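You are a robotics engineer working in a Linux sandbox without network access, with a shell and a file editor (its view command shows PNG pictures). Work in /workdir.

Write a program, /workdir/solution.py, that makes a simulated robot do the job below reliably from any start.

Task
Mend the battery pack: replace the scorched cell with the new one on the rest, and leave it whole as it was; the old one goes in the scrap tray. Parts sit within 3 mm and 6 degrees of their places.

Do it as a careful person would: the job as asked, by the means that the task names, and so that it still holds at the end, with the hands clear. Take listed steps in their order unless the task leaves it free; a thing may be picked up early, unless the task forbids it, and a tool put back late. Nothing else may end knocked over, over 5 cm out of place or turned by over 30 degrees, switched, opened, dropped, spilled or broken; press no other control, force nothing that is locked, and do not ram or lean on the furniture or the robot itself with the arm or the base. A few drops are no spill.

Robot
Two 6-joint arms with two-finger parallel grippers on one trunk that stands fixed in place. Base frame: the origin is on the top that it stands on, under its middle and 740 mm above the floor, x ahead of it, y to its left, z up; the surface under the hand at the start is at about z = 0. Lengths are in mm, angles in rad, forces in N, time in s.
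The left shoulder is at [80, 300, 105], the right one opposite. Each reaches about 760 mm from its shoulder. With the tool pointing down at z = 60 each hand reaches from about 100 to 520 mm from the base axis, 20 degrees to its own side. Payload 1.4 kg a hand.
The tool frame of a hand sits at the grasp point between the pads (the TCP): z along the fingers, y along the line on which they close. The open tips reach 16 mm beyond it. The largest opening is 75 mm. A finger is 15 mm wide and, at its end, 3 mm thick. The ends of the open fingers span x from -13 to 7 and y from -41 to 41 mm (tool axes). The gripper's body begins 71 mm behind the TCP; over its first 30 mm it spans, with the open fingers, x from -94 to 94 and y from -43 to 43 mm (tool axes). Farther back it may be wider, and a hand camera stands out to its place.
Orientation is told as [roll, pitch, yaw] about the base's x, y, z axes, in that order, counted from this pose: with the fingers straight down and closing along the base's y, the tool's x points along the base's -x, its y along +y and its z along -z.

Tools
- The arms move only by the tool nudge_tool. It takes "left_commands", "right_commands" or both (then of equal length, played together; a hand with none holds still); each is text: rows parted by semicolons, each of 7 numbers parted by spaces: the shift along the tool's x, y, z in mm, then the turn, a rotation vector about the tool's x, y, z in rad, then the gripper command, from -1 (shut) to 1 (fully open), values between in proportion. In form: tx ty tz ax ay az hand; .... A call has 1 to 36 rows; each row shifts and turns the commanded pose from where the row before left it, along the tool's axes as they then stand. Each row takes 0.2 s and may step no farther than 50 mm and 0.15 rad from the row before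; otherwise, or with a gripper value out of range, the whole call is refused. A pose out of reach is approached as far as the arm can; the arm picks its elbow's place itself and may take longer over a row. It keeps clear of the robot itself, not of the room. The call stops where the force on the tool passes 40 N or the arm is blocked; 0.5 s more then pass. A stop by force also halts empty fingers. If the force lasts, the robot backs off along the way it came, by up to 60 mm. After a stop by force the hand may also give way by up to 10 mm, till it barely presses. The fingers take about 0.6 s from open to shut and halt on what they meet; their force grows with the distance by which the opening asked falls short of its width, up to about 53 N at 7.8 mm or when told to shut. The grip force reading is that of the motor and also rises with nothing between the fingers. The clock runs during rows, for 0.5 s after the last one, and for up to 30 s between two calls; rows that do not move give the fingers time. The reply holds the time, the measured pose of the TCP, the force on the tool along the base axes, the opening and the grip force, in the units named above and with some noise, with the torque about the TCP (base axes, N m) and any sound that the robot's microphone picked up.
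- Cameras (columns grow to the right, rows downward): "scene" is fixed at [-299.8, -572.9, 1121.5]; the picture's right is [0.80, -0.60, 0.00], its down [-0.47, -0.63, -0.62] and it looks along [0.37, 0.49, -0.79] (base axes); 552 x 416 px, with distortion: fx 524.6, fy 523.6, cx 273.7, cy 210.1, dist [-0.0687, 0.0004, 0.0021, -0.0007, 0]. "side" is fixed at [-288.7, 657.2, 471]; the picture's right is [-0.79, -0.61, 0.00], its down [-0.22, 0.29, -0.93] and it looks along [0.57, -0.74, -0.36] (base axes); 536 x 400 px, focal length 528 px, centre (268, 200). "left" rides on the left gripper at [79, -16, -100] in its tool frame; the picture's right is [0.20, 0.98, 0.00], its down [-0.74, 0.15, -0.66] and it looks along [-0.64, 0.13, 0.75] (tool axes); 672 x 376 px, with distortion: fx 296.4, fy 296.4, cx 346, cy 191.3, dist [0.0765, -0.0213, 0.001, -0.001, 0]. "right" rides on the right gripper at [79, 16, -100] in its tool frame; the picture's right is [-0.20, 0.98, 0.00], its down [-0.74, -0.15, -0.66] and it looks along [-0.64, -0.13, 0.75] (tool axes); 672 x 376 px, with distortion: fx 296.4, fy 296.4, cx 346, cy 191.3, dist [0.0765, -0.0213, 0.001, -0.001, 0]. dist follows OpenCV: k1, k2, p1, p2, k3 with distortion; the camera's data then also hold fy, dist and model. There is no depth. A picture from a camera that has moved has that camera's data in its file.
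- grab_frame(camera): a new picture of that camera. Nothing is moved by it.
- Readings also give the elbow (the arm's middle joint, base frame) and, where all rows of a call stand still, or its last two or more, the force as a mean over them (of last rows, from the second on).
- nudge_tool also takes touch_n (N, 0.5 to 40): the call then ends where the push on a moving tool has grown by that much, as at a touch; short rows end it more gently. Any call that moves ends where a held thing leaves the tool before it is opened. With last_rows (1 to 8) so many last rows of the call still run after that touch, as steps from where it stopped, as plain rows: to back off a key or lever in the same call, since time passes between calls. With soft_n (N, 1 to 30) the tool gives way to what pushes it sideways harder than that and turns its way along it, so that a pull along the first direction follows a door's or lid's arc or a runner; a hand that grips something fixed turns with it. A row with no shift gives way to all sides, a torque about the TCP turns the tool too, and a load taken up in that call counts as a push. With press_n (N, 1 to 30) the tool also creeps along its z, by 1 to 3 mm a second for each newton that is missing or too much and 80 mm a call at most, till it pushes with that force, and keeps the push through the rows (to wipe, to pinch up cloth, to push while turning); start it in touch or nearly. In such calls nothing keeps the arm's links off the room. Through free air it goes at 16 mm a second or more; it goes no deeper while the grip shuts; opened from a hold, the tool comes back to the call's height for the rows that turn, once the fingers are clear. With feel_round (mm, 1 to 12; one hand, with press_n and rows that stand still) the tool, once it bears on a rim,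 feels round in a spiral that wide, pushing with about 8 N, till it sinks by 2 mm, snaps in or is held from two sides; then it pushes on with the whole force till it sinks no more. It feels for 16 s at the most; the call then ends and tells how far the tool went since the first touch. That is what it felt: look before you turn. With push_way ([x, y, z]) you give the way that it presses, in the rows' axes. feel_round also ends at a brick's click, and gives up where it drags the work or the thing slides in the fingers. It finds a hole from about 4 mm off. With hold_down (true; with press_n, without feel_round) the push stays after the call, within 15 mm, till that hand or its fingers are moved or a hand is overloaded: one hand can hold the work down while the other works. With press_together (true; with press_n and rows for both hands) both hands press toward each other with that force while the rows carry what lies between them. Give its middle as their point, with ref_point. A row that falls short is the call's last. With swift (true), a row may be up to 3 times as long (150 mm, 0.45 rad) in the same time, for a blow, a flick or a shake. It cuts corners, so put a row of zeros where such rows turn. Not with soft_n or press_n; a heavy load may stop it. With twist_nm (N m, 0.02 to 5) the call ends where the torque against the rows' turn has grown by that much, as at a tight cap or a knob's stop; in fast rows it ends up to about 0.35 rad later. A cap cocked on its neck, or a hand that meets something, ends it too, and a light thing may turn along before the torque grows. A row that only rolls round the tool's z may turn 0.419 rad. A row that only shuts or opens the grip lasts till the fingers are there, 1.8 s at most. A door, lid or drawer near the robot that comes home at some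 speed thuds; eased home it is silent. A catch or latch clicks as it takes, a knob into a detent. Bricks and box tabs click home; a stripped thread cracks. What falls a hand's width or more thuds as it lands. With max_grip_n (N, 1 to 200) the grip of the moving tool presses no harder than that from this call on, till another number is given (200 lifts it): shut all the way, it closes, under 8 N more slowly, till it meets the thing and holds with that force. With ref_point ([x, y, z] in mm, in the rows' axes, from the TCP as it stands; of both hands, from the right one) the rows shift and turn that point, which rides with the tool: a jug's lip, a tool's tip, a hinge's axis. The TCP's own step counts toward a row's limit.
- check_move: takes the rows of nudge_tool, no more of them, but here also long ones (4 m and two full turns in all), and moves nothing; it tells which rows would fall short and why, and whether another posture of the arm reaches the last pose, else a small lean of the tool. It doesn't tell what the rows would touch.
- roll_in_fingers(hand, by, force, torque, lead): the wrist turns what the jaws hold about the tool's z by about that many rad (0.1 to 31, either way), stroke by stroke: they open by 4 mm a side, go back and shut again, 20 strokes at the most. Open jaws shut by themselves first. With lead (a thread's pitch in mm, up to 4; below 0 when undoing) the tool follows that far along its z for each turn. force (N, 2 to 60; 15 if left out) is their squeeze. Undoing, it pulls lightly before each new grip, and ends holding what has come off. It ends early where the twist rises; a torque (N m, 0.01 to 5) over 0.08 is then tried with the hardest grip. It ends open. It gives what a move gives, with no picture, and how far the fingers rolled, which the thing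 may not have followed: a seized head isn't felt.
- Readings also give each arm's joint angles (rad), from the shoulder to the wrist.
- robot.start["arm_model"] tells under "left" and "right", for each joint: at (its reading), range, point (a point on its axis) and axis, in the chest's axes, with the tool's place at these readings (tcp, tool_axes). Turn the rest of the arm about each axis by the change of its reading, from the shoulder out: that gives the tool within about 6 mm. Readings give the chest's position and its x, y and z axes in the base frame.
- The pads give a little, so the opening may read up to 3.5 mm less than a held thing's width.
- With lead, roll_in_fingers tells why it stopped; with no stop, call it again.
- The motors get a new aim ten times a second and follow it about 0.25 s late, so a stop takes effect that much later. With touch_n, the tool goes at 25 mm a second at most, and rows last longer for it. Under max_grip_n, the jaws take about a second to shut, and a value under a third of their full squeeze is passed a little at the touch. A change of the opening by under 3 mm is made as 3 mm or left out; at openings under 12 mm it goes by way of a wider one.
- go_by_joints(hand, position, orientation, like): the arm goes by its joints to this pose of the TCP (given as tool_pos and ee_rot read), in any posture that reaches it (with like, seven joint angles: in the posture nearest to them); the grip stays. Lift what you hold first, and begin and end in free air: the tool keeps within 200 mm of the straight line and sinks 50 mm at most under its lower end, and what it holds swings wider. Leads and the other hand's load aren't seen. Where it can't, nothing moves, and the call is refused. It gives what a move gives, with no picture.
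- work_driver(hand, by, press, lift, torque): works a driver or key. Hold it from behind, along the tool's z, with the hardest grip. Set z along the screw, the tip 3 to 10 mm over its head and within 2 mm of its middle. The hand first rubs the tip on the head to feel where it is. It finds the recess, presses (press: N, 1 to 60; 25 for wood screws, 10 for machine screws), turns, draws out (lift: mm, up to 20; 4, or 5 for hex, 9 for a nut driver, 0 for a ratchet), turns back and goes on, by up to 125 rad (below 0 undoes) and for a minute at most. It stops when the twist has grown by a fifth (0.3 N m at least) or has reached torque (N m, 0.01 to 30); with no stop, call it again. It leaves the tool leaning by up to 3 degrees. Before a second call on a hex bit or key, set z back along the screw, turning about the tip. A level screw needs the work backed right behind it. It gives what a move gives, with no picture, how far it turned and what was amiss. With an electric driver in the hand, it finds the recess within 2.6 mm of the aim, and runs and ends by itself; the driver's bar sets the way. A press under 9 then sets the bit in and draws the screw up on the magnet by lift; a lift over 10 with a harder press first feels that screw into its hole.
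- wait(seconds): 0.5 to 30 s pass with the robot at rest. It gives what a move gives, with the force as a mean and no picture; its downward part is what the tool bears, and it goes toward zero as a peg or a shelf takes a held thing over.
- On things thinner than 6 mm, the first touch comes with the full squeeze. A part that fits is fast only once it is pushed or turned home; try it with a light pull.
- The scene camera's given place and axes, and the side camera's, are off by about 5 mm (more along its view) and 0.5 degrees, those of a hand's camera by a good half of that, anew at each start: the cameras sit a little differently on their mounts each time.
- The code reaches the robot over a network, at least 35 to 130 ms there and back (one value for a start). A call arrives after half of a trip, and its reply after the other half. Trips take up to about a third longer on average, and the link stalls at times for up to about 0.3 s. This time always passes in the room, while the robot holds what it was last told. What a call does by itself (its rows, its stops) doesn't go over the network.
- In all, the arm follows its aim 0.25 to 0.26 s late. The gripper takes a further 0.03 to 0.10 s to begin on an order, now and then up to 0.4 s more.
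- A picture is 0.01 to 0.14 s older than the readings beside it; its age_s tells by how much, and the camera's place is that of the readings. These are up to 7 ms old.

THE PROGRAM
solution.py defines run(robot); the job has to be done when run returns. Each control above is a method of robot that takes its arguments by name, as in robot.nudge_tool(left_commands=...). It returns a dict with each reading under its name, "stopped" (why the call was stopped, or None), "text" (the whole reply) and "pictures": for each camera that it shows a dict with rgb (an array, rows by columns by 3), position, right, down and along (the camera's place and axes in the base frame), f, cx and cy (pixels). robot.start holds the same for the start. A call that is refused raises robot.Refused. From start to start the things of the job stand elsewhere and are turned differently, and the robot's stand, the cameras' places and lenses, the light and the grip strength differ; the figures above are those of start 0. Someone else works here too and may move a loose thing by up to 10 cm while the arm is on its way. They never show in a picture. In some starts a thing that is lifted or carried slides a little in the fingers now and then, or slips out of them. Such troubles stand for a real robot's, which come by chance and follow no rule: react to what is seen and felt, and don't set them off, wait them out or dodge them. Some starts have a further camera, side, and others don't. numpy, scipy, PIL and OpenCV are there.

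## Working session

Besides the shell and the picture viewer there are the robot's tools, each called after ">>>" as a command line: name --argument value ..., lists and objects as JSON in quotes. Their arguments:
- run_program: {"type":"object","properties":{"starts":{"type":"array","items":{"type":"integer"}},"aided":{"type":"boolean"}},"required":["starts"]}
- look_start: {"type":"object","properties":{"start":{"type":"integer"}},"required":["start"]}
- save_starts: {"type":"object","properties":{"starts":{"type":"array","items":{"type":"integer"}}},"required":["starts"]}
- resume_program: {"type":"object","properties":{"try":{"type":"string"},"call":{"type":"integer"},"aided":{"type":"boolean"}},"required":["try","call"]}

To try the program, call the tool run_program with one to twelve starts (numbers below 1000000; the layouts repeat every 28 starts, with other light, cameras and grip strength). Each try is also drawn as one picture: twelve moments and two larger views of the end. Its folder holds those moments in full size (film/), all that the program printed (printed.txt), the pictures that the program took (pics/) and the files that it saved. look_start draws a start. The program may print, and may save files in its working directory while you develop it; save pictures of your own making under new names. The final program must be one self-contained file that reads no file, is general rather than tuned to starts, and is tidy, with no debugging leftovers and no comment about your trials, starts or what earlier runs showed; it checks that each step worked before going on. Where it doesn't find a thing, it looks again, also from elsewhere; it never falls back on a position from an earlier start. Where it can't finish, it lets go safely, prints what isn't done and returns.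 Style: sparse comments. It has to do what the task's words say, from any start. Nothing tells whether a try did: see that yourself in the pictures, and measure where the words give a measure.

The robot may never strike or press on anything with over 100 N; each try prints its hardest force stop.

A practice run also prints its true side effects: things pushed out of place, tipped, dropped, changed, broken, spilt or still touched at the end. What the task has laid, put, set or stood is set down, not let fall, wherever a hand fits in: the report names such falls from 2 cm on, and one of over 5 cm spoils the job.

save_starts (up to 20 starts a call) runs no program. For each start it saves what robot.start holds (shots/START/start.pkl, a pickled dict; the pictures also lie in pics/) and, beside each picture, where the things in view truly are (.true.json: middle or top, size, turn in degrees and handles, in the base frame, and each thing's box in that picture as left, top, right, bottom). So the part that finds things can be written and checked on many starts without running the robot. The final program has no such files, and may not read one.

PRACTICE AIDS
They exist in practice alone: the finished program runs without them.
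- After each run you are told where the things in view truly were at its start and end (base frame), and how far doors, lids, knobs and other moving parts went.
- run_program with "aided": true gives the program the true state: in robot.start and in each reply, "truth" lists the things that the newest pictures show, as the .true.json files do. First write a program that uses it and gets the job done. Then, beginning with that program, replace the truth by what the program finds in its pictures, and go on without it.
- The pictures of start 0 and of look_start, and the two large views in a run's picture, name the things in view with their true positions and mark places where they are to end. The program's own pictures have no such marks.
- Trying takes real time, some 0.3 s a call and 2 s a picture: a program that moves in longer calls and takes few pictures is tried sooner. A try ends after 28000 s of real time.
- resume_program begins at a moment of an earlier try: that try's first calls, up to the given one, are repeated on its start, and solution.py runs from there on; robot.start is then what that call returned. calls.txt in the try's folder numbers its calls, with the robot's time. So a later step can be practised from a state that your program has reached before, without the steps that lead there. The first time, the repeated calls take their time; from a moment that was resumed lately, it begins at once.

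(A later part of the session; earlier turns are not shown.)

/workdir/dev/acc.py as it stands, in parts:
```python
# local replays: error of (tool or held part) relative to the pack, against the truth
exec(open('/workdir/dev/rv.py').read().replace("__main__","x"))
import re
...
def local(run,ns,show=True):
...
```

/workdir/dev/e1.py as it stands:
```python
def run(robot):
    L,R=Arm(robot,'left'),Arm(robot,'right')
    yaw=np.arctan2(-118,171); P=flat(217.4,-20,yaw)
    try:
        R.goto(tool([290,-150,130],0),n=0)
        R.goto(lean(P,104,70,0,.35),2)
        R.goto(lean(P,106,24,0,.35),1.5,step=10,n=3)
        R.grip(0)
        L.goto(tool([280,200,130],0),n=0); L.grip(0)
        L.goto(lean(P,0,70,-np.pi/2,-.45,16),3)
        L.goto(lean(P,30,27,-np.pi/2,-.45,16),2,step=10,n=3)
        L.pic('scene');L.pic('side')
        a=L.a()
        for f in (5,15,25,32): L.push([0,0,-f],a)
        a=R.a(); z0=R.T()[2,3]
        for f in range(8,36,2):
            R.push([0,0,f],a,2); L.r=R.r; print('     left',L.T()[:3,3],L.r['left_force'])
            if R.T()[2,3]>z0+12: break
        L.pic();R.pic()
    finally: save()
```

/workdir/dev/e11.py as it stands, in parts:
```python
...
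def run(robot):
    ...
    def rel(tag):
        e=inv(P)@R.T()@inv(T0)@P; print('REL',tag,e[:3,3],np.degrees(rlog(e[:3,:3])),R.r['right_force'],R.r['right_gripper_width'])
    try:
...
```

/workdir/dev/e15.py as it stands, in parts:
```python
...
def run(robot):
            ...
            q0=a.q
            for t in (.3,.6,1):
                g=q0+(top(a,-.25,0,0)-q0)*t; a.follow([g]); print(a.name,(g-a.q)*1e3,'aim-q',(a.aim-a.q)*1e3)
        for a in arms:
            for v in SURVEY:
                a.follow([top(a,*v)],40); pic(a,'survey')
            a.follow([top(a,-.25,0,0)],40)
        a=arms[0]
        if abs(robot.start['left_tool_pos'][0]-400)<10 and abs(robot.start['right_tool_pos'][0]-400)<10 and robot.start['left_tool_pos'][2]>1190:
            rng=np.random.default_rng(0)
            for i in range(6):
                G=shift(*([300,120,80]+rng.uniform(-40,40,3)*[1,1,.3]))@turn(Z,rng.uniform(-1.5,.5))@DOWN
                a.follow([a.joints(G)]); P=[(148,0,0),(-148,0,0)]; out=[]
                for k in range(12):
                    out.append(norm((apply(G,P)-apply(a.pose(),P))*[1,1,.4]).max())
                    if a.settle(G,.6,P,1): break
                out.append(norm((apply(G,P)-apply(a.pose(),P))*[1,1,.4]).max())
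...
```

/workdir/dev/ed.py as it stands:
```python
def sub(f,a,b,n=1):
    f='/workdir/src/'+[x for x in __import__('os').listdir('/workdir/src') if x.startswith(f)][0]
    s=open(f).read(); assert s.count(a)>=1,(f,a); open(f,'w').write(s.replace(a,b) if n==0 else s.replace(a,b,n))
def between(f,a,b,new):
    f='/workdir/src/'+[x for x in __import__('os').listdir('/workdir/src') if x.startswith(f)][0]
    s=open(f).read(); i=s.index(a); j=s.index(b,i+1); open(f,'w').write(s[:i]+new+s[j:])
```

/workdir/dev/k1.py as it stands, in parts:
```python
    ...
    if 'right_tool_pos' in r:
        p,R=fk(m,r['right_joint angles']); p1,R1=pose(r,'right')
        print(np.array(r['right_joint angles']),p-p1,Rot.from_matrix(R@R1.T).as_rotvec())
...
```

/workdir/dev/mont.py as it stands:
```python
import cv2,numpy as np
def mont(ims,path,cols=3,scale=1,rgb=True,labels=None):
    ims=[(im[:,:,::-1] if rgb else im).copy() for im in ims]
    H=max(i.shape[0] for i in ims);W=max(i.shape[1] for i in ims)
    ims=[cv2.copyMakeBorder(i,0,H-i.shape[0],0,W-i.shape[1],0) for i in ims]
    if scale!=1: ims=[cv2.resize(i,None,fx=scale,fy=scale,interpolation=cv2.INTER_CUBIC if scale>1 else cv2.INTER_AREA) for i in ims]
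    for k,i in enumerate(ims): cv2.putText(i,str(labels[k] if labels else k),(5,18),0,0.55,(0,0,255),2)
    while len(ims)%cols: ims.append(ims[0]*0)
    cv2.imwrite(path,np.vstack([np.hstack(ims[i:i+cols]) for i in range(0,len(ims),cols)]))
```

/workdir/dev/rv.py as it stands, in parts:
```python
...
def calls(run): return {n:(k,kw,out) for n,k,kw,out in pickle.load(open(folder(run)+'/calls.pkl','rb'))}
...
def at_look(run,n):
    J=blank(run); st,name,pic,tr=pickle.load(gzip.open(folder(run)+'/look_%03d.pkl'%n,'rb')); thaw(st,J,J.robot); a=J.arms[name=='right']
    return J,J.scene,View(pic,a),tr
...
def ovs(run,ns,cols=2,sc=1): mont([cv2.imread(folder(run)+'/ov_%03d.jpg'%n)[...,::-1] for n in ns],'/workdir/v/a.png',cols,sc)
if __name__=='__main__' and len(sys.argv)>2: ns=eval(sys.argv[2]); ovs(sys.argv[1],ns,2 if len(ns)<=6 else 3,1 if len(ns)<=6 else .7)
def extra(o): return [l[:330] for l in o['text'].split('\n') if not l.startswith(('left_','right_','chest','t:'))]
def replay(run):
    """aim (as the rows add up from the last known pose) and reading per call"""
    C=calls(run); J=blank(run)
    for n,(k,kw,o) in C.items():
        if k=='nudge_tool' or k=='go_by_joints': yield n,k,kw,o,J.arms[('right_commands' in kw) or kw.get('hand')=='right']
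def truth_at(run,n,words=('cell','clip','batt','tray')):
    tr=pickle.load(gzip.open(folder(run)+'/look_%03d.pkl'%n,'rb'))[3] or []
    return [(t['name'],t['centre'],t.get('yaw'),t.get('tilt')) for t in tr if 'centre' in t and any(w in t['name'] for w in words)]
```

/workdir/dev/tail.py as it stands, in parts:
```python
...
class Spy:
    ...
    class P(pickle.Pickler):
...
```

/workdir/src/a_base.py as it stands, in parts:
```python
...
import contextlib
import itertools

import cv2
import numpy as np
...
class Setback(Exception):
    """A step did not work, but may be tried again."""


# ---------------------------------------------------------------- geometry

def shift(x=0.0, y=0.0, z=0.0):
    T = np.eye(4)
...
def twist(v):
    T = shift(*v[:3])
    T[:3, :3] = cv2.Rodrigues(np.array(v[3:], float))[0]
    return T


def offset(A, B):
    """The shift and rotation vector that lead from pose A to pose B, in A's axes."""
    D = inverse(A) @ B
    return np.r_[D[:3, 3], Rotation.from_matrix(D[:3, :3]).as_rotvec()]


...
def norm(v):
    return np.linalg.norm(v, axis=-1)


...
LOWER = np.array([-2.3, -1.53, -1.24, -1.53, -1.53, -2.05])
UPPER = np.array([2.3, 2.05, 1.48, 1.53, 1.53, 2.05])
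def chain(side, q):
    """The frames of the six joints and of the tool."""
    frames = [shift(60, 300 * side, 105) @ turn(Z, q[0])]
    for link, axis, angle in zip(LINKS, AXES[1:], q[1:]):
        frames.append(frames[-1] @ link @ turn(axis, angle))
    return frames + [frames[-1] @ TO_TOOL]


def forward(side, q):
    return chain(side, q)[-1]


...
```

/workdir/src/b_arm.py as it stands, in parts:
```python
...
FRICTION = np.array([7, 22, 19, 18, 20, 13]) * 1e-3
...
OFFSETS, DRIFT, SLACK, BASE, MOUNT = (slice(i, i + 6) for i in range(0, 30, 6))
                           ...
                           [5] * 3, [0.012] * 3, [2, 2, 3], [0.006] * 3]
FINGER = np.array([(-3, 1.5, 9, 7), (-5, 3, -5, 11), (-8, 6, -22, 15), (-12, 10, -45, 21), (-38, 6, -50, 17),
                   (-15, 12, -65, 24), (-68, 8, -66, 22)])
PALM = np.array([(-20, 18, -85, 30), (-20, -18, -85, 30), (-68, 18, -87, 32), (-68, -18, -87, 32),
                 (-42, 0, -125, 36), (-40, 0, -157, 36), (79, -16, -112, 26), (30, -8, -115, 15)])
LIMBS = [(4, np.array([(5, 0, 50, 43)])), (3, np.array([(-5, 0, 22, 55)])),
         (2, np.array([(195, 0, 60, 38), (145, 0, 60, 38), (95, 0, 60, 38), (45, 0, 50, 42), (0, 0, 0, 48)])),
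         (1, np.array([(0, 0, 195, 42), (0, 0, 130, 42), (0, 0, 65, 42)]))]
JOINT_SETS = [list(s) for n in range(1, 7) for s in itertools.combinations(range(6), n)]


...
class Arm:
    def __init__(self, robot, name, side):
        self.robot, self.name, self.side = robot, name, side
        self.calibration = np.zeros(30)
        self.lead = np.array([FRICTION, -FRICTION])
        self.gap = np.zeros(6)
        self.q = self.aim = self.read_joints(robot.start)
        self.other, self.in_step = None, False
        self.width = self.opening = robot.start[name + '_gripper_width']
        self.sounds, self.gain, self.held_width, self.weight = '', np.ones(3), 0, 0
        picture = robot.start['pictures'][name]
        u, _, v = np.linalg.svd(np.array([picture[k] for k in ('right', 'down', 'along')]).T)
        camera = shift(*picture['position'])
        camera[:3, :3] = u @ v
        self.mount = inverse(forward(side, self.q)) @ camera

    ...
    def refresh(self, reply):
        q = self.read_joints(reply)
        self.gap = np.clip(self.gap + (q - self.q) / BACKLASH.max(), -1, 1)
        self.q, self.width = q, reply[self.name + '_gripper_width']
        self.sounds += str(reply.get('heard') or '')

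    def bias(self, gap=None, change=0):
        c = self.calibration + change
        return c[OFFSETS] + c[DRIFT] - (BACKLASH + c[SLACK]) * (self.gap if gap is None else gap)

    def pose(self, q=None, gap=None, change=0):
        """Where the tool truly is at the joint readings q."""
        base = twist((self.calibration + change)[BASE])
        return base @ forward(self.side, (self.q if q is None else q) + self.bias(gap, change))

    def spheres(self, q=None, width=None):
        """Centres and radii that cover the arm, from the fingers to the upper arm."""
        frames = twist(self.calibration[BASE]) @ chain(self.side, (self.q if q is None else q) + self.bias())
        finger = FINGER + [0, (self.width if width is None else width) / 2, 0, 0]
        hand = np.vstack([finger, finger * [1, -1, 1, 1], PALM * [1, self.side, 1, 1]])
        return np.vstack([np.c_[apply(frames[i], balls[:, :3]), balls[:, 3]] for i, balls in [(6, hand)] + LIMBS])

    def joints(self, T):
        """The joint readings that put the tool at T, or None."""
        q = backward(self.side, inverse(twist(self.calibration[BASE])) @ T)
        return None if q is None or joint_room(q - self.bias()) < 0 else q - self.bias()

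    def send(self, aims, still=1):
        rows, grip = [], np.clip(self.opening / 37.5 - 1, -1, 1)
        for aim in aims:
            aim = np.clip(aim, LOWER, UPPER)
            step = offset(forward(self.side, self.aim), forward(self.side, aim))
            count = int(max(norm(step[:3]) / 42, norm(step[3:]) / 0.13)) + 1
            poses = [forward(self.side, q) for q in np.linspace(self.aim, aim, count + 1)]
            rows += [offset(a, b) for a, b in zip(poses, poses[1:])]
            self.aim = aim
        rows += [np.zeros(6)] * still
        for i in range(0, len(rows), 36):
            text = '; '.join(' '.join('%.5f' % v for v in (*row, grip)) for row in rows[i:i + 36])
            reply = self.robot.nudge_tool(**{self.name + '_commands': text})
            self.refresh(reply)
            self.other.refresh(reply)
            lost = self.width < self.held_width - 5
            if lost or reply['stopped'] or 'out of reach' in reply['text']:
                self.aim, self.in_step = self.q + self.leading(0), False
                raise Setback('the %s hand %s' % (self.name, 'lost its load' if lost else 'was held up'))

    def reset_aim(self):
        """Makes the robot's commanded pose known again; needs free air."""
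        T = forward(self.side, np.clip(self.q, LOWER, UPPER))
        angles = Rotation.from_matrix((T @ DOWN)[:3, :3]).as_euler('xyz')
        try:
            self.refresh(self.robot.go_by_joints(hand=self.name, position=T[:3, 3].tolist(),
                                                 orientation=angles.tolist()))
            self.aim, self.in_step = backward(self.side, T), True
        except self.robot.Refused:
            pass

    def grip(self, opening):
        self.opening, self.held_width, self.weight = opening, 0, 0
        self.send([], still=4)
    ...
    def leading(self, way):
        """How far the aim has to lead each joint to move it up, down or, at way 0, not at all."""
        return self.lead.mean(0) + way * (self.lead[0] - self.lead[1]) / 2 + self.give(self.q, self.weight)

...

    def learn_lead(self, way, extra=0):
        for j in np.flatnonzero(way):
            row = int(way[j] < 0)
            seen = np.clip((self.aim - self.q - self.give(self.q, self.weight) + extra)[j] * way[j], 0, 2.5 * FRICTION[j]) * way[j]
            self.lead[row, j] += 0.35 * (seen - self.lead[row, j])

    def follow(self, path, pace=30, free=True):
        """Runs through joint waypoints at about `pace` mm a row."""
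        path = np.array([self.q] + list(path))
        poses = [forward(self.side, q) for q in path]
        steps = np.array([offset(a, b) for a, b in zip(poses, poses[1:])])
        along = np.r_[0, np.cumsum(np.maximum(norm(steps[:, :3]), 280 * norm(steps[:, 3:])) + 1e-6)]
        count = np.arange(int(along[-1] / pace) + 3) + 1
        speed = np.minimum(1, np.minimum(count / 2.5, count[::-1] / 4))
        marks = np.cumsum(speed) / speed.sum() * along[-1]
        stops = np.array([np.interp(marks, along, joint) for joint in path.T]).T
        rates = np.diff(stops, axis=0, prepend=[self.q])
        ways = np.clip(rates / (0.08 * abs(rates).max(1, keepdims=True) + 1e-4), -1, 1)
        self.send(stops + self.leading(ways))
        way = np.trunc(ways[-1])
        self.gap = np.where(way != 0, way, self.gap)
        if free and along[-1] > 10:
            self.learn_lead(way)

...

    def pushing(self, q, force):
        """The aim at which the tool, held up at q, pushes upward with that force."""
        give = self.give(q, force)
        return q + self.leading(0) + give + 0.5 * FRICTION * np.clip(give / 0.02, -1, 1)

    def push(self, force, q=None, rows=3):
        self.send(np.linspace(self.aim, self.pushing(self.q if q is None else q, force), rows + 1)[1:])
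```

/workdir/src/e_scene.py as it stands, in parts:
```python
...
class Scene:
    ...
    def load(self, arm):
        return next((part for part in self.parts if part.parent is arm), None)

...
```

```bash
cd /workdir && grep -n "SETBACK" runs/030_start8/notes.txt | cut -c1-110; grep -B14 -m1 "out of reach" runs/030_start8/notes.txt | cut -c1-170; grep -B12 -m1 "lies under" runs/030_start8/notes.txt | cut -c1-170;  grep -n "SETBACK" runs/030_start4/notes.txt | cut -c1-110; grep -B12 -m1 "lies under" runs/030_start6/notes.txt | cut -c1-170
```

```text
57: 65 142.3 SETBACK the right hand was held up
60: 66 143.1 SETBACK the right hand was held up
86: 93 186.5 SETBACK a pose is out of reach
102:109 208.8 SETBACK the right hand was held up
106:111 211.2 SETBACK the right hand was held up
159:167 312.9 SETBACK something lies under the lid
166:174 322.8 SETBACK something lies under the lid
173:179 330.9 SETBACK something lies under the lid
180:187 342.2 SETBACK something lies under the lid
187:192 350.2 SETBACK something lies under the lid
 80 167.2 find pack
 80 167.2 hold_down right T(16,0,28|180,t24) 56
 80 167.2 close_on right pack T(16,0,28|180,t24) 56
 80 167.2 hover right pack T(16,0,28|180,t24)
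 82 171.3   look r pack OK [-135.4   42.8   -0.8] [-0.1  0.1  0.5] lid+clip 0.92 0.3s 
 84 174.1   look r pack OK [-0.4 -1.6 -0.4] [-0.1  0.1 -0.1] lid+clip 0.76 0.1s 
 84 174.1 descend right pack T(16,0,28|180,t24) 22 1.2
 86 176.6   look r pack OK [ 0.1  0.7 -0.1] [ 0.1 -0.1  0.2] lid+clip 0.78 0.1s 
 87 177.9   settle True [ 0.5 -0.2  0.1] [-0.2 -0.1  0.2]
 91 183.1   settle True [-0.6 -1.3  0.5] [-0.1  0.1  0.1]
 92 184.7   grip r 0 33.3
 93 186.5   push r -31 [ 181.8 -114.6   22.2] F [-2.  2. 30.] other z 438.3 [-1. -0.  1.]
 93 186.5 close_on left clip T(4,0,8|180,t40) 62.9
 93 186.5 hover left clip T(4,0,8|180,t40)
 93 186.5 SETBACK a pose is out of reach
155 289.1 hover right lid T(-2,0,14|180,t0)
157 295.1   look r pack OK [-0.  -0.2  0.3] [ 0.  -0.1  0. ] lid 0.68; clip 0.98 0.2s 
157 295.1 descend right lid T(-2,0,14|180,t0) 22 1.2
159 297.7   look r pack OK [-0.7 -0.5 -0.2] [ 0.   0.  -0.1] lid 0.69 0.1s 
160 299.0   settle True [-1.1 -0.5 -0.2] [-0.1  0.4  0.1]
161 300.8   settle True [0.2 1.4 0.8] [ 0.1 -0.1  0.1]
162 302.4   grip r 0 33.1
163 304.4 STEP put the lid aside
163 304.4 park lid
163 304.4 lay_down right . T(310,-390,10|23,t0)
165 308.7   look r lid OK [ 0.3 -0.3 -0.2] [ 0.8 -0.1  0.3] lid 0.83; scra 0.93 0.2s 
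166 311.1   settle True [-0.9 -0.4  0.6] [-0.7 -0.   0. ]
167 312.9 SETBACK something lies under the lid
95: 98 212.2 SETBACK the right hand was held up
99:100 214.5 SETBACK the right hand was held up
103:103 215.9 SETBACK the right hand was held up
107:105 218.2 SETBACK the right hand was held up
111:108 219.6 SETBACK the right hand was held up
115:110 221.9 SETBACK the right hand was held up
119:113 223.2 SETBACK the right hand was held up
123:115 225.3 SETBACK the right hand was held up
127:118 226.7 SETBACK the right hand was held up
131:120 229.2 SETBACK the right hand was held up
135:123 230.6 SETBACK the right hand was held up
139:125 232.9 SETBACK the right hand was held up
143:128 234.3 SETBACK the right hand was held up
147:130 236.6 SETBACK the right hand was held up
151:133 238.0 SETBACK the right hand was held up
155:135 240.3 SETBACK the right hand was held up
 54 144.8   push r 7 [ 251.7 -201.5   24.1] F [-1. -1. -6.] other z 18.8 [-1.  2. 29.]
 55 146.0   push r 11 [ 251.9 -201.2   24.7] F [ -1.  -1. -11.] other z 18.8 [-0.  1. 30.]
 56 147.5   ! nudge_tool None pop 
 56 147.5   push r 15 [ 257.  -185.8   57.3] F [-0. -0. -2.] other z 18.7 [-1.  1. 29.]
 58 151.0   push l 0 [ 250.5 -107.1   28.4] F [-2.  3.  3.] other z 66.9 [-0. -1. -3.]
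 59 152.6   grip l 56 56.1
 61 154.9   look l pack OK [ 1.6 -1.2  0. ] [-0.3  0.1  0.8] lid 0.79; scra 1.00; clip 0.95 0.2s 
 61 154.9 STEP put the clip aside
 61 154.9 park clip
 62 159.8 lay_down right . T(250,-330,13|91,t0)
 64 162.7   look r clip OK [-0.4 -0.1  1. ] [-0.1 -0.1  0. ] clip 0.98; lid 0.81 0.2s 
 65 165.1   settle True [0.  1.6 1.5] [0.1 0.5 0.1]
 66 166.9 SETBACK something lies under the clip
```

```bash
cd /workdir && python3 - <<'E'
exec(open('/workdir/dev/rv.py').read().replace("__main__","x"))
for run,ns in [('030_start8',(165,166,167,168)),('030_start6',(64,65,66,67)),('030_start3',(157,158,159,160))]:
    C=calls(run)
    for n in ns: o=C[n][2]; print(run,n,o.get('right_tool_pos'),o.get('right_ee_rot'),o.get('right_force'),np.round(o.get('right_joint angles',0),2))
    J,S,v,tr=at_look(run,ns[0]); p=S.load(v.arm); print(' est',S.pose(p)[:3,3],v.arm.pose()[:3,3],p.local[:3,3],[t for t in truth_at(run,ns[0],('clip','lid')) if t[1][2]>30], np.sqrt(S.P.diagonal()[v.arm.slot][BASE]), v.arm.calibration[BASE])
E
sed -n '/^ 9[5-9]\|^10[0-3]/p' runs/030_start4/notes.txt | cut -c1-150 | head -20
```

```text
030_start8 165 None None None 0
030_start8 166 [328.5, -387.1, 29.3] [-0.02, -0.03, 0.454] [-0.3, -1.0, 1.4] [-0.22  0.2   0.    1.99  0.92  1.57 -0.67]
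030_start8 167 [328.6, -386.9, 28.3] [-0.026, -0.027, 0.453] [0.7, -1.9, 13.1] [-0.22  0.2   0.    1.99  0.91  1.57 -0.67]
030_start8 168 [330.1, -386.9, 56.5] [-0.011, -0.012, 0.454] [-0.3, 0.2, -5.7] [-0.22  0.19  0.    1.89  1.04  1.57 -0.67]
 est [ 308.83 -388.46   49.59] [ 308.47 -388.72   64.94] [-0.43  0.   15.34] [('battery lid', [326.0, -384.0, 47.0], -156.0, 1), ('lid clip', [231.0, -428.0, 47.0], -156.0, 1)] [3.15 2.09 1.28 0.   0.   0.01] [-1.09 -2.15 -6.04 -0.01 -0.02 -0.01]
030_start6 64 None None None 0
030_start6 65 [238.4, -331.8, 30.0] [-0.06, 0.768, -1.623] [2.5, 0.4, 4.7] [-0.78  0.36  0.    2.2   1.19  1.07  0.66]
030_start6 66 [238.3, -332.0, 29.4] [-0.061, 0.766, -1.623] [2.3, 1.3, 15.8] [-0.78  0.36  0.    2.2   1.19  1.08  0.66]
030_start6 67 [239.4, -331.5, 68.4] [-0.068, 0.773, -1.631] [0.7, 1.4, -2.0] [-0.78  0.27  0.    2.14  1.35  1.07  0.66]
 est [ 250.46 -328.08   57.64] [ 250.38 -332.46   65.29] [-1.72  0.06  8.64] [('lid clip', [233.0, -330.0, 54.0], -89.0, 1)] [3.36 2.93 1.85 0.01 0.01 0.01] [ 3.92 -1.88 -3.   -0.01 -0.01  0.01]
030_start3 157 None None None 0
030_start3 158 [260.0, -429.8, 16.2] [0.087, 0.625, -1.529] [1.3, -0.1, 1.8] [-0.94  0.53  0.    1.89  1.22  1.16  0.51]
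030_start3 159 [259.1, -429.4, 12.3] [0.091, 0.628, -1.519] [0.3, -1.7, 9.2] [-0.94  0.54  0.    1.89  1.21  1.16  0.5 ]
030_start3 160 [259.5, -429.1, 13.2] [0.093, 0.627, -1.519] [-1.9, 2.7, 0.9] [-0.94  0.53  0.    1.89  1.21  1.16  0.5 ]
 est [ 250.79 -414.84   55.37] [ 250.56 -419.58   62.34] [-0.68  0.08  8.4 ] [('lid clip', [272.0, -408.0, 54.0], 92.0, 1)] [3.22 2.34 1.35 0.   0.   0.01] [ 4.81  3.8  -6.6  -0.   -0.01  0.  ]
 95 208.1   push l 15 [272.3 101.4  21.5] F [ -0.   1. -16.] other z 19.4 [-1. -0. 30.]
 96 209.3   ! nudge_tool None pop 
 96 209.3   push l 19 [301.4  65.3  72.6] F [ 0. -0. -1.] other z 19.3 [-1.  0. 30.]
 98 212.2   ! nudge_tool None None REACH
 98 212.2 SETBACK the right hand was held up
 98 212.2 recover
 99 213.8   grip r 47 47.2
100 214.5   ! nudge_tool None None REACH
100 214.5 SETBACK the right hand was held up
101 214.5 STEP put the clip aside
101 214.5 park clip
103 215.9   ! nudge_tool None None REACH
103 215.9 SETBACK the right hand was held up
103 215.9 recover
```

```bash
cd /workdir && python3 - <<'E'
exec(open('/workdir/dev/rv.py').read().replace("__main__","x"))
for run,ns in [('030_start3',(96,97,98,109,110,111)),('030_start9',range(52,64))]:
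    C=calls(run)
    for n in ns:
        k,kw,o=C[n]; print(run,n,k,list(kw)[0][:5],o.get('left_tool_pos'),o.get('left_force'),o.get('right_tool_pos'),o.get('right_force'),str(o.get('stopped'))[:50],o.get('heard'))
C=calls('030_start4')
for n in (98,100,103): print(extra(C[n][2])[-2:], len(C[n][1]['right_commands'].split(';')))
E
grep -n "hold_down\|close_on" runs/030_start9/notes.txt | head -5
```

```text
030_start3 96 nudge_tool left_ [270.9, -148.0, 27.6] [-1.8, 5.1, 2.4] [245.2, -281.7, 437.4] [0.1, -0.8, 3.0] None None
030_start3 97 nudge_tool left_ [271.3, -147.6, 27.3] [-0.2, 1.9, 3.2] [245.5, -281.7, 437.1] [0.4, 0.7, -0.4] stopped in row 6 (left hand): the arm was blocked  None
030_start3 98 nudge_tool left_ [271.6, -147.6, 27.8] [-2.2, 5.3, 0.1] [245.5, -281.7, 437.1] [-0.4, 0.3, 0.1] None None
030_start3 109 nudge_tool left_ [269.2, -132.8, 16.6] [1.3, -1.8, 28.9] [245.2, -281.7, 436.5] [0.4, -0.8, -0.1] None None
030_start3 110 nudge_tool left_ [276.1, -136.1, 26.7] [-0.8, 1.9, 4.6] [244.9, -281.6, 436.6] [-0.4, 0.2, 1.4] stopped in row 4 (left hand): the arm was blocked  None
030_start3 111 go_by_joints hand [276.2, -136.3, 28.1] [0.1, -0.2, 3.2] [245.0, -281.6, 436.6] [-0.5, -0.4, 0.4] None None
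030_start9 52 nudge_tool right [195.8, 115.4, 29.9] [1.4, -0.7, 29.7] [137.1, -3.1, 97.3] [0.9, -1.2, 2.0] None None
030_start9 53 grab_frame camer None None None None None None
030_start9 54 nudge_tool right [195.8, 115.4, 29.9] [0.5, -0.3, 31.0] [151.8, 20.1, 52.0] [-0.6, -0.9, 2.6] None None
030_start9 55 grab_frame camer None None None None None None
030_start9 56 nudge_tool right [195.8, 115.4, 29.9] [0.9, -0.7, 30.2] [153.0, 19.9, 52.6] [0.2, 1.2, -1.0] None None
030_start9 57 nudge_tool right [195.8, 115.4, 29.9] [0.6, -0.4, 30.1] [151.6, 18.3, 51.9] [-1.1, -0.2, -0.6] None None
030_start9 58 nudge_tool right [195.8, 115.4, 29.9] [0.5, -0.7, 30.2] [155.7, 28.5, 30.9] [-0.2, 0.6, 2.4] None None
030_start9 59 nudge_tool right [195.8, 115.5, 29.9] [1.1, 0.3, 29.6] [155.8, 28.6, 30.8] [-1.5, -0.7, 5.5] None None
030_start9 60 nudge_tool right [195.8, 115.5, 29.9] [1.5, 1.4, 30.2] [157.8, 29.3, 32.9] [-0.8, -2.8, -7.1] None None
030_start9 61 nudge_tool right [195.8, 115.5, 29.9] [0.9, -0.1, 30.4] [159.0, 29.7, 33.3] [-1.4, -2.8, -12.3] None None
030_start9 62 nudge_tool right [195.8, 115.5, 29.9] [0.4, -0.2, 31.0] [158.8, 30.3, 33.9] [0.2, -0.7, -16.0] None None
030_start9 63 nudge_tool right [195.8, 115.6, 29.9] [1.4, -0.2, 28.9] [175.5, 79.9, 95.2] [0.1, 0.6, -0.8] None pop
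['right hand out of reach, approached as far as the arm can: row 5 (row 5: the arm would meet the other arm; short by 10.0 mm and 0.035 rad)', "right joints allow a turn about the tool's z of: [0.0, -1.396]"] 7
['right hand out of reach, approached as far as the arm can: row 1 (row 1: the arm would meet the other arm; short by 14.0 mm and 0.035 rad)', "right joints allow a turn about the tool's z of: [0.0, -1.396]"] 7
['right hand out of reach, approached as far as the arm can: row 1 (row 1: the arm would meet the other arm; short by 26.0 mm and 0.07 rad)', "right joints allow a turn about the tool's z of: [0.0, -1.396]"] 18
17: 22  66.4 close_on left pack T(4,-0,30|-0,t8) 56
34: 42 108.3 hold_down left T(11,-0,25|-0,t40) 56
35: 42 108.3 close_on left pack T(11,-0,25|-0,t40) 56
44: 51 123.4 close_on right clip T(-5,0,7|180,t24) 62.9
71: 77 167.1 hold_down right T(-30,0,29|180,t16) 56
```

```bash
cd /workdir && python3 - <<'E'
exec(open('/workdir/dev/rv.py').read().replace("__main__","x"))
C=calls('030_start3')
for n in range(205,225):
    k,kw,o=C[n]
    if k=='nudge_tool': print(n,o['t'],list(kw)[0][:5],o.get('right_tool_pos'),o.get('right_ee_rot'),o.get('right_force'))
E
grep -A22 "pull_out scor" runs/029_start1/notes.txt | grep "push\|hold_down" | cut -c1-130;grep -A30 "pull_out scor" runs/030_start2/notes.txt | grep "push\|hold_down\|close_on" | cut -c1-130; python3 dev/rv.py 030_start3 "[201,209,211,227]"
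```

```text
205 370.7 right [264.6, -207.5, 48.1] [0.522, 0.082, -0.304] [2.9, -0.2, -1.4]
206 372.5 right [256.8, -198.5, 39.5] [0.534, 0.121, -0.307] [-0.3, -4.9, 8.2]
207 374.4 right [254.4, -202.1, 32.6] [0.513, 0.119, -0.305] [1.5, 0.3, 30.6]
208 378.9 left_ [253.9, -202.2, 32.4] [0.513, 0.117, -0.297] [2.7, -1.2, 30.1]
210 381.5 left_ [253.6, -202.1, 32.3] [0.513, 0.117, -0.297] [2.8, -0.3, 29.9]
212 382.9 left_ [253.5, -202.1, 32.2] [0.513, 0.117, -0.297] [1.7, 0.0, 30.7]
213 383.9 left_ [253.4, -202.1, 32.2] [0.513, 0.117, -0.297] [2.1, -1.3, 30.3]
214 385.0 left_ [253.3, -202.1, 32.2] [0.513, 0.117, -0.295] [2.7, -1.0, 31.3]
215 386.8 left_ [253.1, -202.1, 32.1] [0.513, 0.117, -0.295] [2.2, -0.2, 30.8]
216 387.9 left_ [253.1, -202.0, 32.1] [0.513, 0.119, -0.295] [2.0, -1.7, 29.7]
217 388.9 left_ [252.8, -202.0, 32.1] [0.513, 0.119, -0.295] [1.7, 0.2, 30.2]
218 389.9 left_ [251.9, -202.0, 32.0] [0.511, 0.122, -0.295] [0.7, -0.2, 30.0]
219 391.6 left_ [233.9, -208.5, 17.1] [0.443, 0.157, -0.272] [-2.7, 5.0, 20.4]
220 392.9 left_ [233.6, -208.7, 16.8] [0.44, 0.157, -0.271] [-2.3, 5.1, 19.4]
221 394.1 left_ [233.6, -209.1, 16.3] [0.436, 0.157, -0.27] [-2.1, 5.1, 19.9]
222 395.3 left_ [231.6, -211.1, 14.7] [0.426, 0.157, -0.267] [-1.2, 5.2, 19.9]
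223 396.8 left_ [231.6, -211.1, 14.7] [0.426, 0.157, -0.267] [-1.7, 5.7, 20.0]
224 398.2 right [230.4, -208.5, 18.1] [0.438, 0.167, -0.265] [-0.2, -0.3, 6.6]
134 281.4 hold_down left T(-32,-2,35|-73,t29) 0
140 292.5   push l -31 [311.1  49.1  25.9] F [ 1. -2. 27.] other z 453.1 [0. 0. 3.]
152 310.8   push r 7 [314.  -25.9  25.1] F [-3. -2. -8.] other z 25.5 [ 1. -0. 30.]
153 312.0   push r 11 [314.1 -25.8  25.6] F [ -3.  -2. -10.] other z 25.5 [-0. -0. 30.]
154 313.2   push r 15 [314.2 -25.3  25.9] F [ -1.  -1. -12.] other z 25.5 [ 1. -1. 30.]
155 314.4   push r 19 [314.4 -24.7  27.3] F [ -2.  -1. -12.] other z 25.5 [ 1. -0. 30.]
156 315.8   push r 22 [339.9   4.9  83.2] F [ 1. -1. -2.] other z 25.4 [ 1. -2. 29.]
158 319.2   push l 0 [314.2  45.   35.2] F [1. 3. 7.] other z 84.8 [-1. -1. -2.]
144 298.6 hold_down left T(-42,-2,35|-90,t29) 0
152 318.0   push l -31 [224.5  41.5  28.4] F [-1.  0. 27.] other z 435.8 [-1.  1.  3.]
152 318.0 close_on right scorched cell T(7,-0,10|-0,t24) 30.8
159 331.2   push r 7 [229.3 -47.8  25.5] F [-0. -2. -7.] other z 28.3 [-2.  2. 29.]
160 332.4   push r 11 [229.3 -47.4  26. ] F [-0. -1. -8.] other z 28.2 [-2.  1. 28.]
161 333.6   push r 15 [229.8 -46.9  26.9] F [-1. -2. -9.] other z 28.3 [-1.  1. 29.]
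162 334.9   push r 19 [230.3 -45.8  28.7] F [ -2.  -3. -11.] other z 28.3 [-2.  0. 30.]
163 336.1   push r 22 [253.   -5.9  75.8] F [ 2.  1. -1.] other z 28.2 [-1.  1. 29.]
165 339.6   push l 0 [227.1  36.9  36.8] F [-0.  3.  8.] other z 76.5 [-0.  0. -4.]
```

View /workdir/v/a.png

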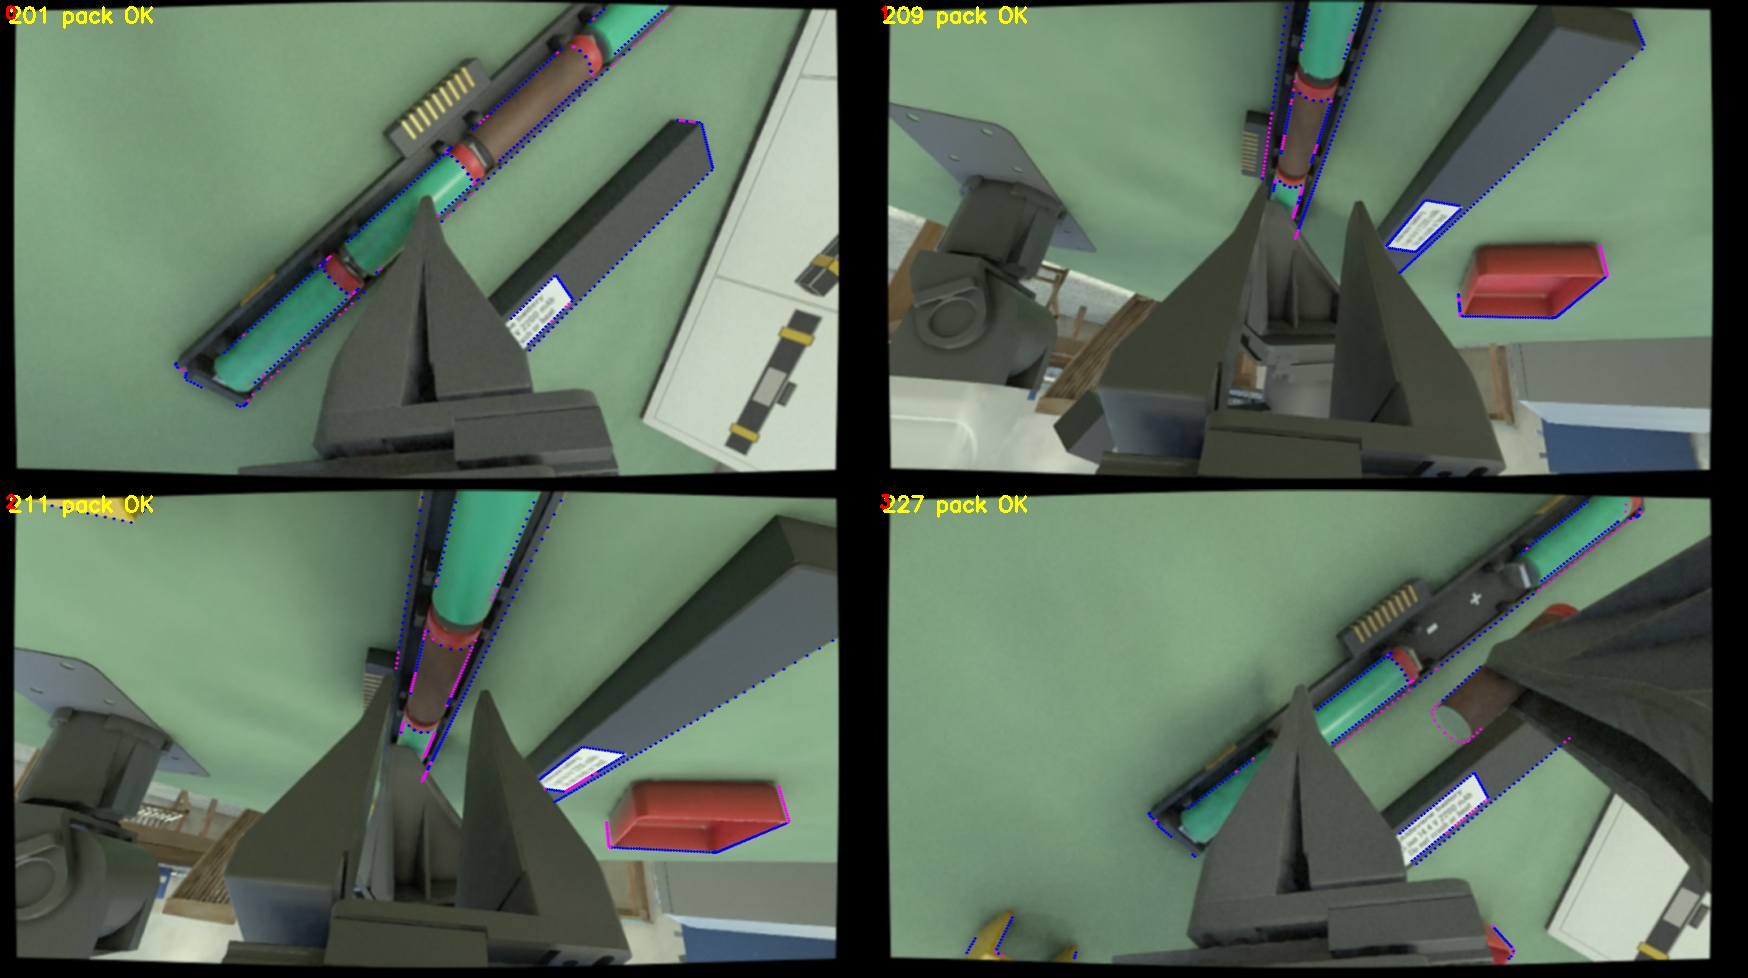

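```bash
cd /workdir && cp -r src dev/src_bak2 && cat dev/ed.py && python3 - <<'E'
exec(open('/workdir/dev/ed.py').read())
sub('a','import itertools\n','import itertools\nimport re\n')
sub('a','''    """A step did not work, but may be tried again."""
''','''    """A step did not work, but may be tried again."""


class Shortfall(Setback):
    """The robot ended a move short of its own body or of the other arm."""
''')
between('b','FINGER = np.array','JOINT_SETS','''FINGER = np.array([(-3, 1.5, 9, 7), (-5, 3, -5, 11), (-8, 6, -22, 15), (-12, 10, -45, 21), (-38, 6, -50, 17),
                   (-15, 12, -65, 24), (-66, 8, -68, 19)])
PALM = np.array([(-20, 18, -85, 30), (-20, -18, -85, 30), (-62, 16, -89, 30), (-62, -16, -89, 30),
                 (-42, 0, -125, 36), (-40, 0, -157, 36), (79, -16, -112, 26), (30, -8, -115, 15)])
LIMBS = np.array([(5, 0, 50, 48), (-5, 0, 22, 52), (195, 0, 60, 38), (145, 0, 60, 38), (95, 0, 60, 38),
                  (45, 0, 50, 42), (0, 0, 0, 48), (0, 0, 195, 42), (0, 0, 130, 42), (0, 0, 65, 42)])
SPHERE_FRAMES = [6] * (2 * len(FINGER) + len(PALM)) + [4, 3, 2, 2, 2, 2, 2, 1, 1, 1]
LONGEST_LAG = 108
''')
sub('b',"self.sounds, self.gain, self.held_width, self.weight = '', np.ones(3), 0, 0","self.sounds, self.gain = '', np.ones(3)\n        self.held_width = self.weight = self.force = 0")
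between('b','    def spheres(','    def joints(','''    def spheres(self, q=None, width=None):
        """Centres and radii that cover the arm: where it truly is, and where the robot takes it to be."""
        q = self.q if q is None else q
        frames = np.array([twist(self.calibration[BASE]) @ chain(self.side, q + self.bias()), chain(self.side, q)])
        finger = FINGER + [0, (self.width if width is None else width) / 2, 0, 0]
        balls = np.vstack([finger, finger * [1, -1, 1, 1], PALM * [1, self.side, 1, 1], LIMBS])
        spheres = (frames[:, SPHERE_FRAMES] @ (balls * [1, 1, 1, 0] + [0, 0, 0, 1])[..., None])[..., 0]
        spheres[..., 3] = balls[:, 3]
        return spheres

''')
between('b','    def send(','    def reset_aim(','''    def send(self, aims, still=1):
        """Commands joint aims as rows, and keeps account of the commanded pose that they add up to."""
        stops = [self.aim]
        for aim in np.clip(np.reshape(aims, (-1, 6)), LOWER, UPPER):
            step = offset(forward(self.side, stops[-1]), forward(self.side, aim))
            stops += list(np.linspace(stops[-1], aim, int(max(norm(step[:3]) / 42, norm(step[3:]) / 0.13)) + 2)[1:])
        stops += stops[-1:] * still
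        for i in range(0, len(stops) - 1, 36):
            self.command(stops[i:i + 37])

    def command(self, stops):
        poses, grip = [forward(self.side, q) for q in stops], np.clip(self.opening / 37.5 - 1, -1, 1)
        rows = [offset(a, b) for a, b in zip(poses, poses[1:])]
        text = '; '.join(' '.join('%.5f' % v for v in (*row, grip)) for row in rows)
        reply = self.robot.nudge_tool(**{self.name + '_commands': text})
        self.aim, lost = stops[-1], reply[self.name + '_gripper_width'] < self.held_width - 5
        for arm in self, self.other:
            arm.refresh(reply)
            if reply['stopped'] or lost:
                arm.in_step = False
            if reply['stopped']:
                arm.aim, arm.force = arm.q, 0
        if lost and not reply['stopped']:
            self.aim, self.force = self.q + self.leading(0), 0
        if lost or reply['stopped']:
            raise Setback('the %s hand %s' % (self.name, 'lost its load' if lost else 'was held up'))
        if short := re.search(r'out of reach.*?row (\\d+).*?short by ([\\d.]+) mm', reply['text']):
            row = min(int(short[1]), len(rows))
            missing = min(1, float(short[2]) / (norm(rows[row - 1][:3]) + 0.1))
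            self.aim, self.in_step = stops[row] + (stops[row - 1] - stops[row]) * missing, False
            raise Shortfall('the %s arm came too near the rest of the robot' % self.name)

''')
between('b','    def learn_lead(','    def follow(','''    def learn_lead(self, way, extra=0):
        seen = np.clip((self.aim - self.q - self.give(self.q, self.weight) + extra) * way, 0, 2.5 * FRICTION) * way
        for j in np.flatnonzero(way * self.in_step):
            self.lead[int(way[j] < 0), j] += 0.35 * (seen[j] - self.lead[int(way[j] < 0), j])

''')
s=open('src/b_arm.py').read()
s=s[:s.index('    def pushing(')]+'''    def pushing(self, q, force):
        """The aim at which the tool, held up at q, pushes upward with that force, and the share of it that can be had."""
        give = self.give(q, force)
        lead = self.leading(0) + give + 0.5 * FRICTION * np.clip(give / 0.02, -1, 1)
        lag = offset(forward(self.side, q), forward(self.side, q + lead))
        room = np.where(lead > 0, UPPER - q, q - LOWER) / (abs(lead) + 1e-9)
        share = min(1, LONGEST_LAG / max(norm(lag[:3]), 250 * norm(lag[3:]), 1), max(room.min(), 0))
        return q + share * lead, share

    def push(self, force, q=None, rows=3):
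        aim, _ = self.pushing(self.q if q is None else q, force)
        with contextlib.suppress(*[Shortfall] * bool(force)):
            self.force = force or self.force
            self.send(np.linspace(self.aim, aim, rows + 1)[1:])
            self.force = force

'''
open('src/b_arm.py','w').write(s)
E
```

```text
def sub(f,a,b,n=1):
    f='/workdir/src/'+[x for x in __import__('os').listdir('/workdir/src') if x.startswith(f)][0]
    s=open(f).read(); assert s.count(a)>=1,(f,a); open(f,'w').write(s.replace(a,b) if n==0 else s.replace(a,b,n))
def between(f,a,b,new):
    f='/workdir/src/'+[x for x in __import__('os').listdir('/workdir/src') if x.startswith(f)][0]
    s=open(f).read(); i=s.index(a); j=s.index(b,i+1); open(f,'w').write(s[:i]+new+s[j:])
```

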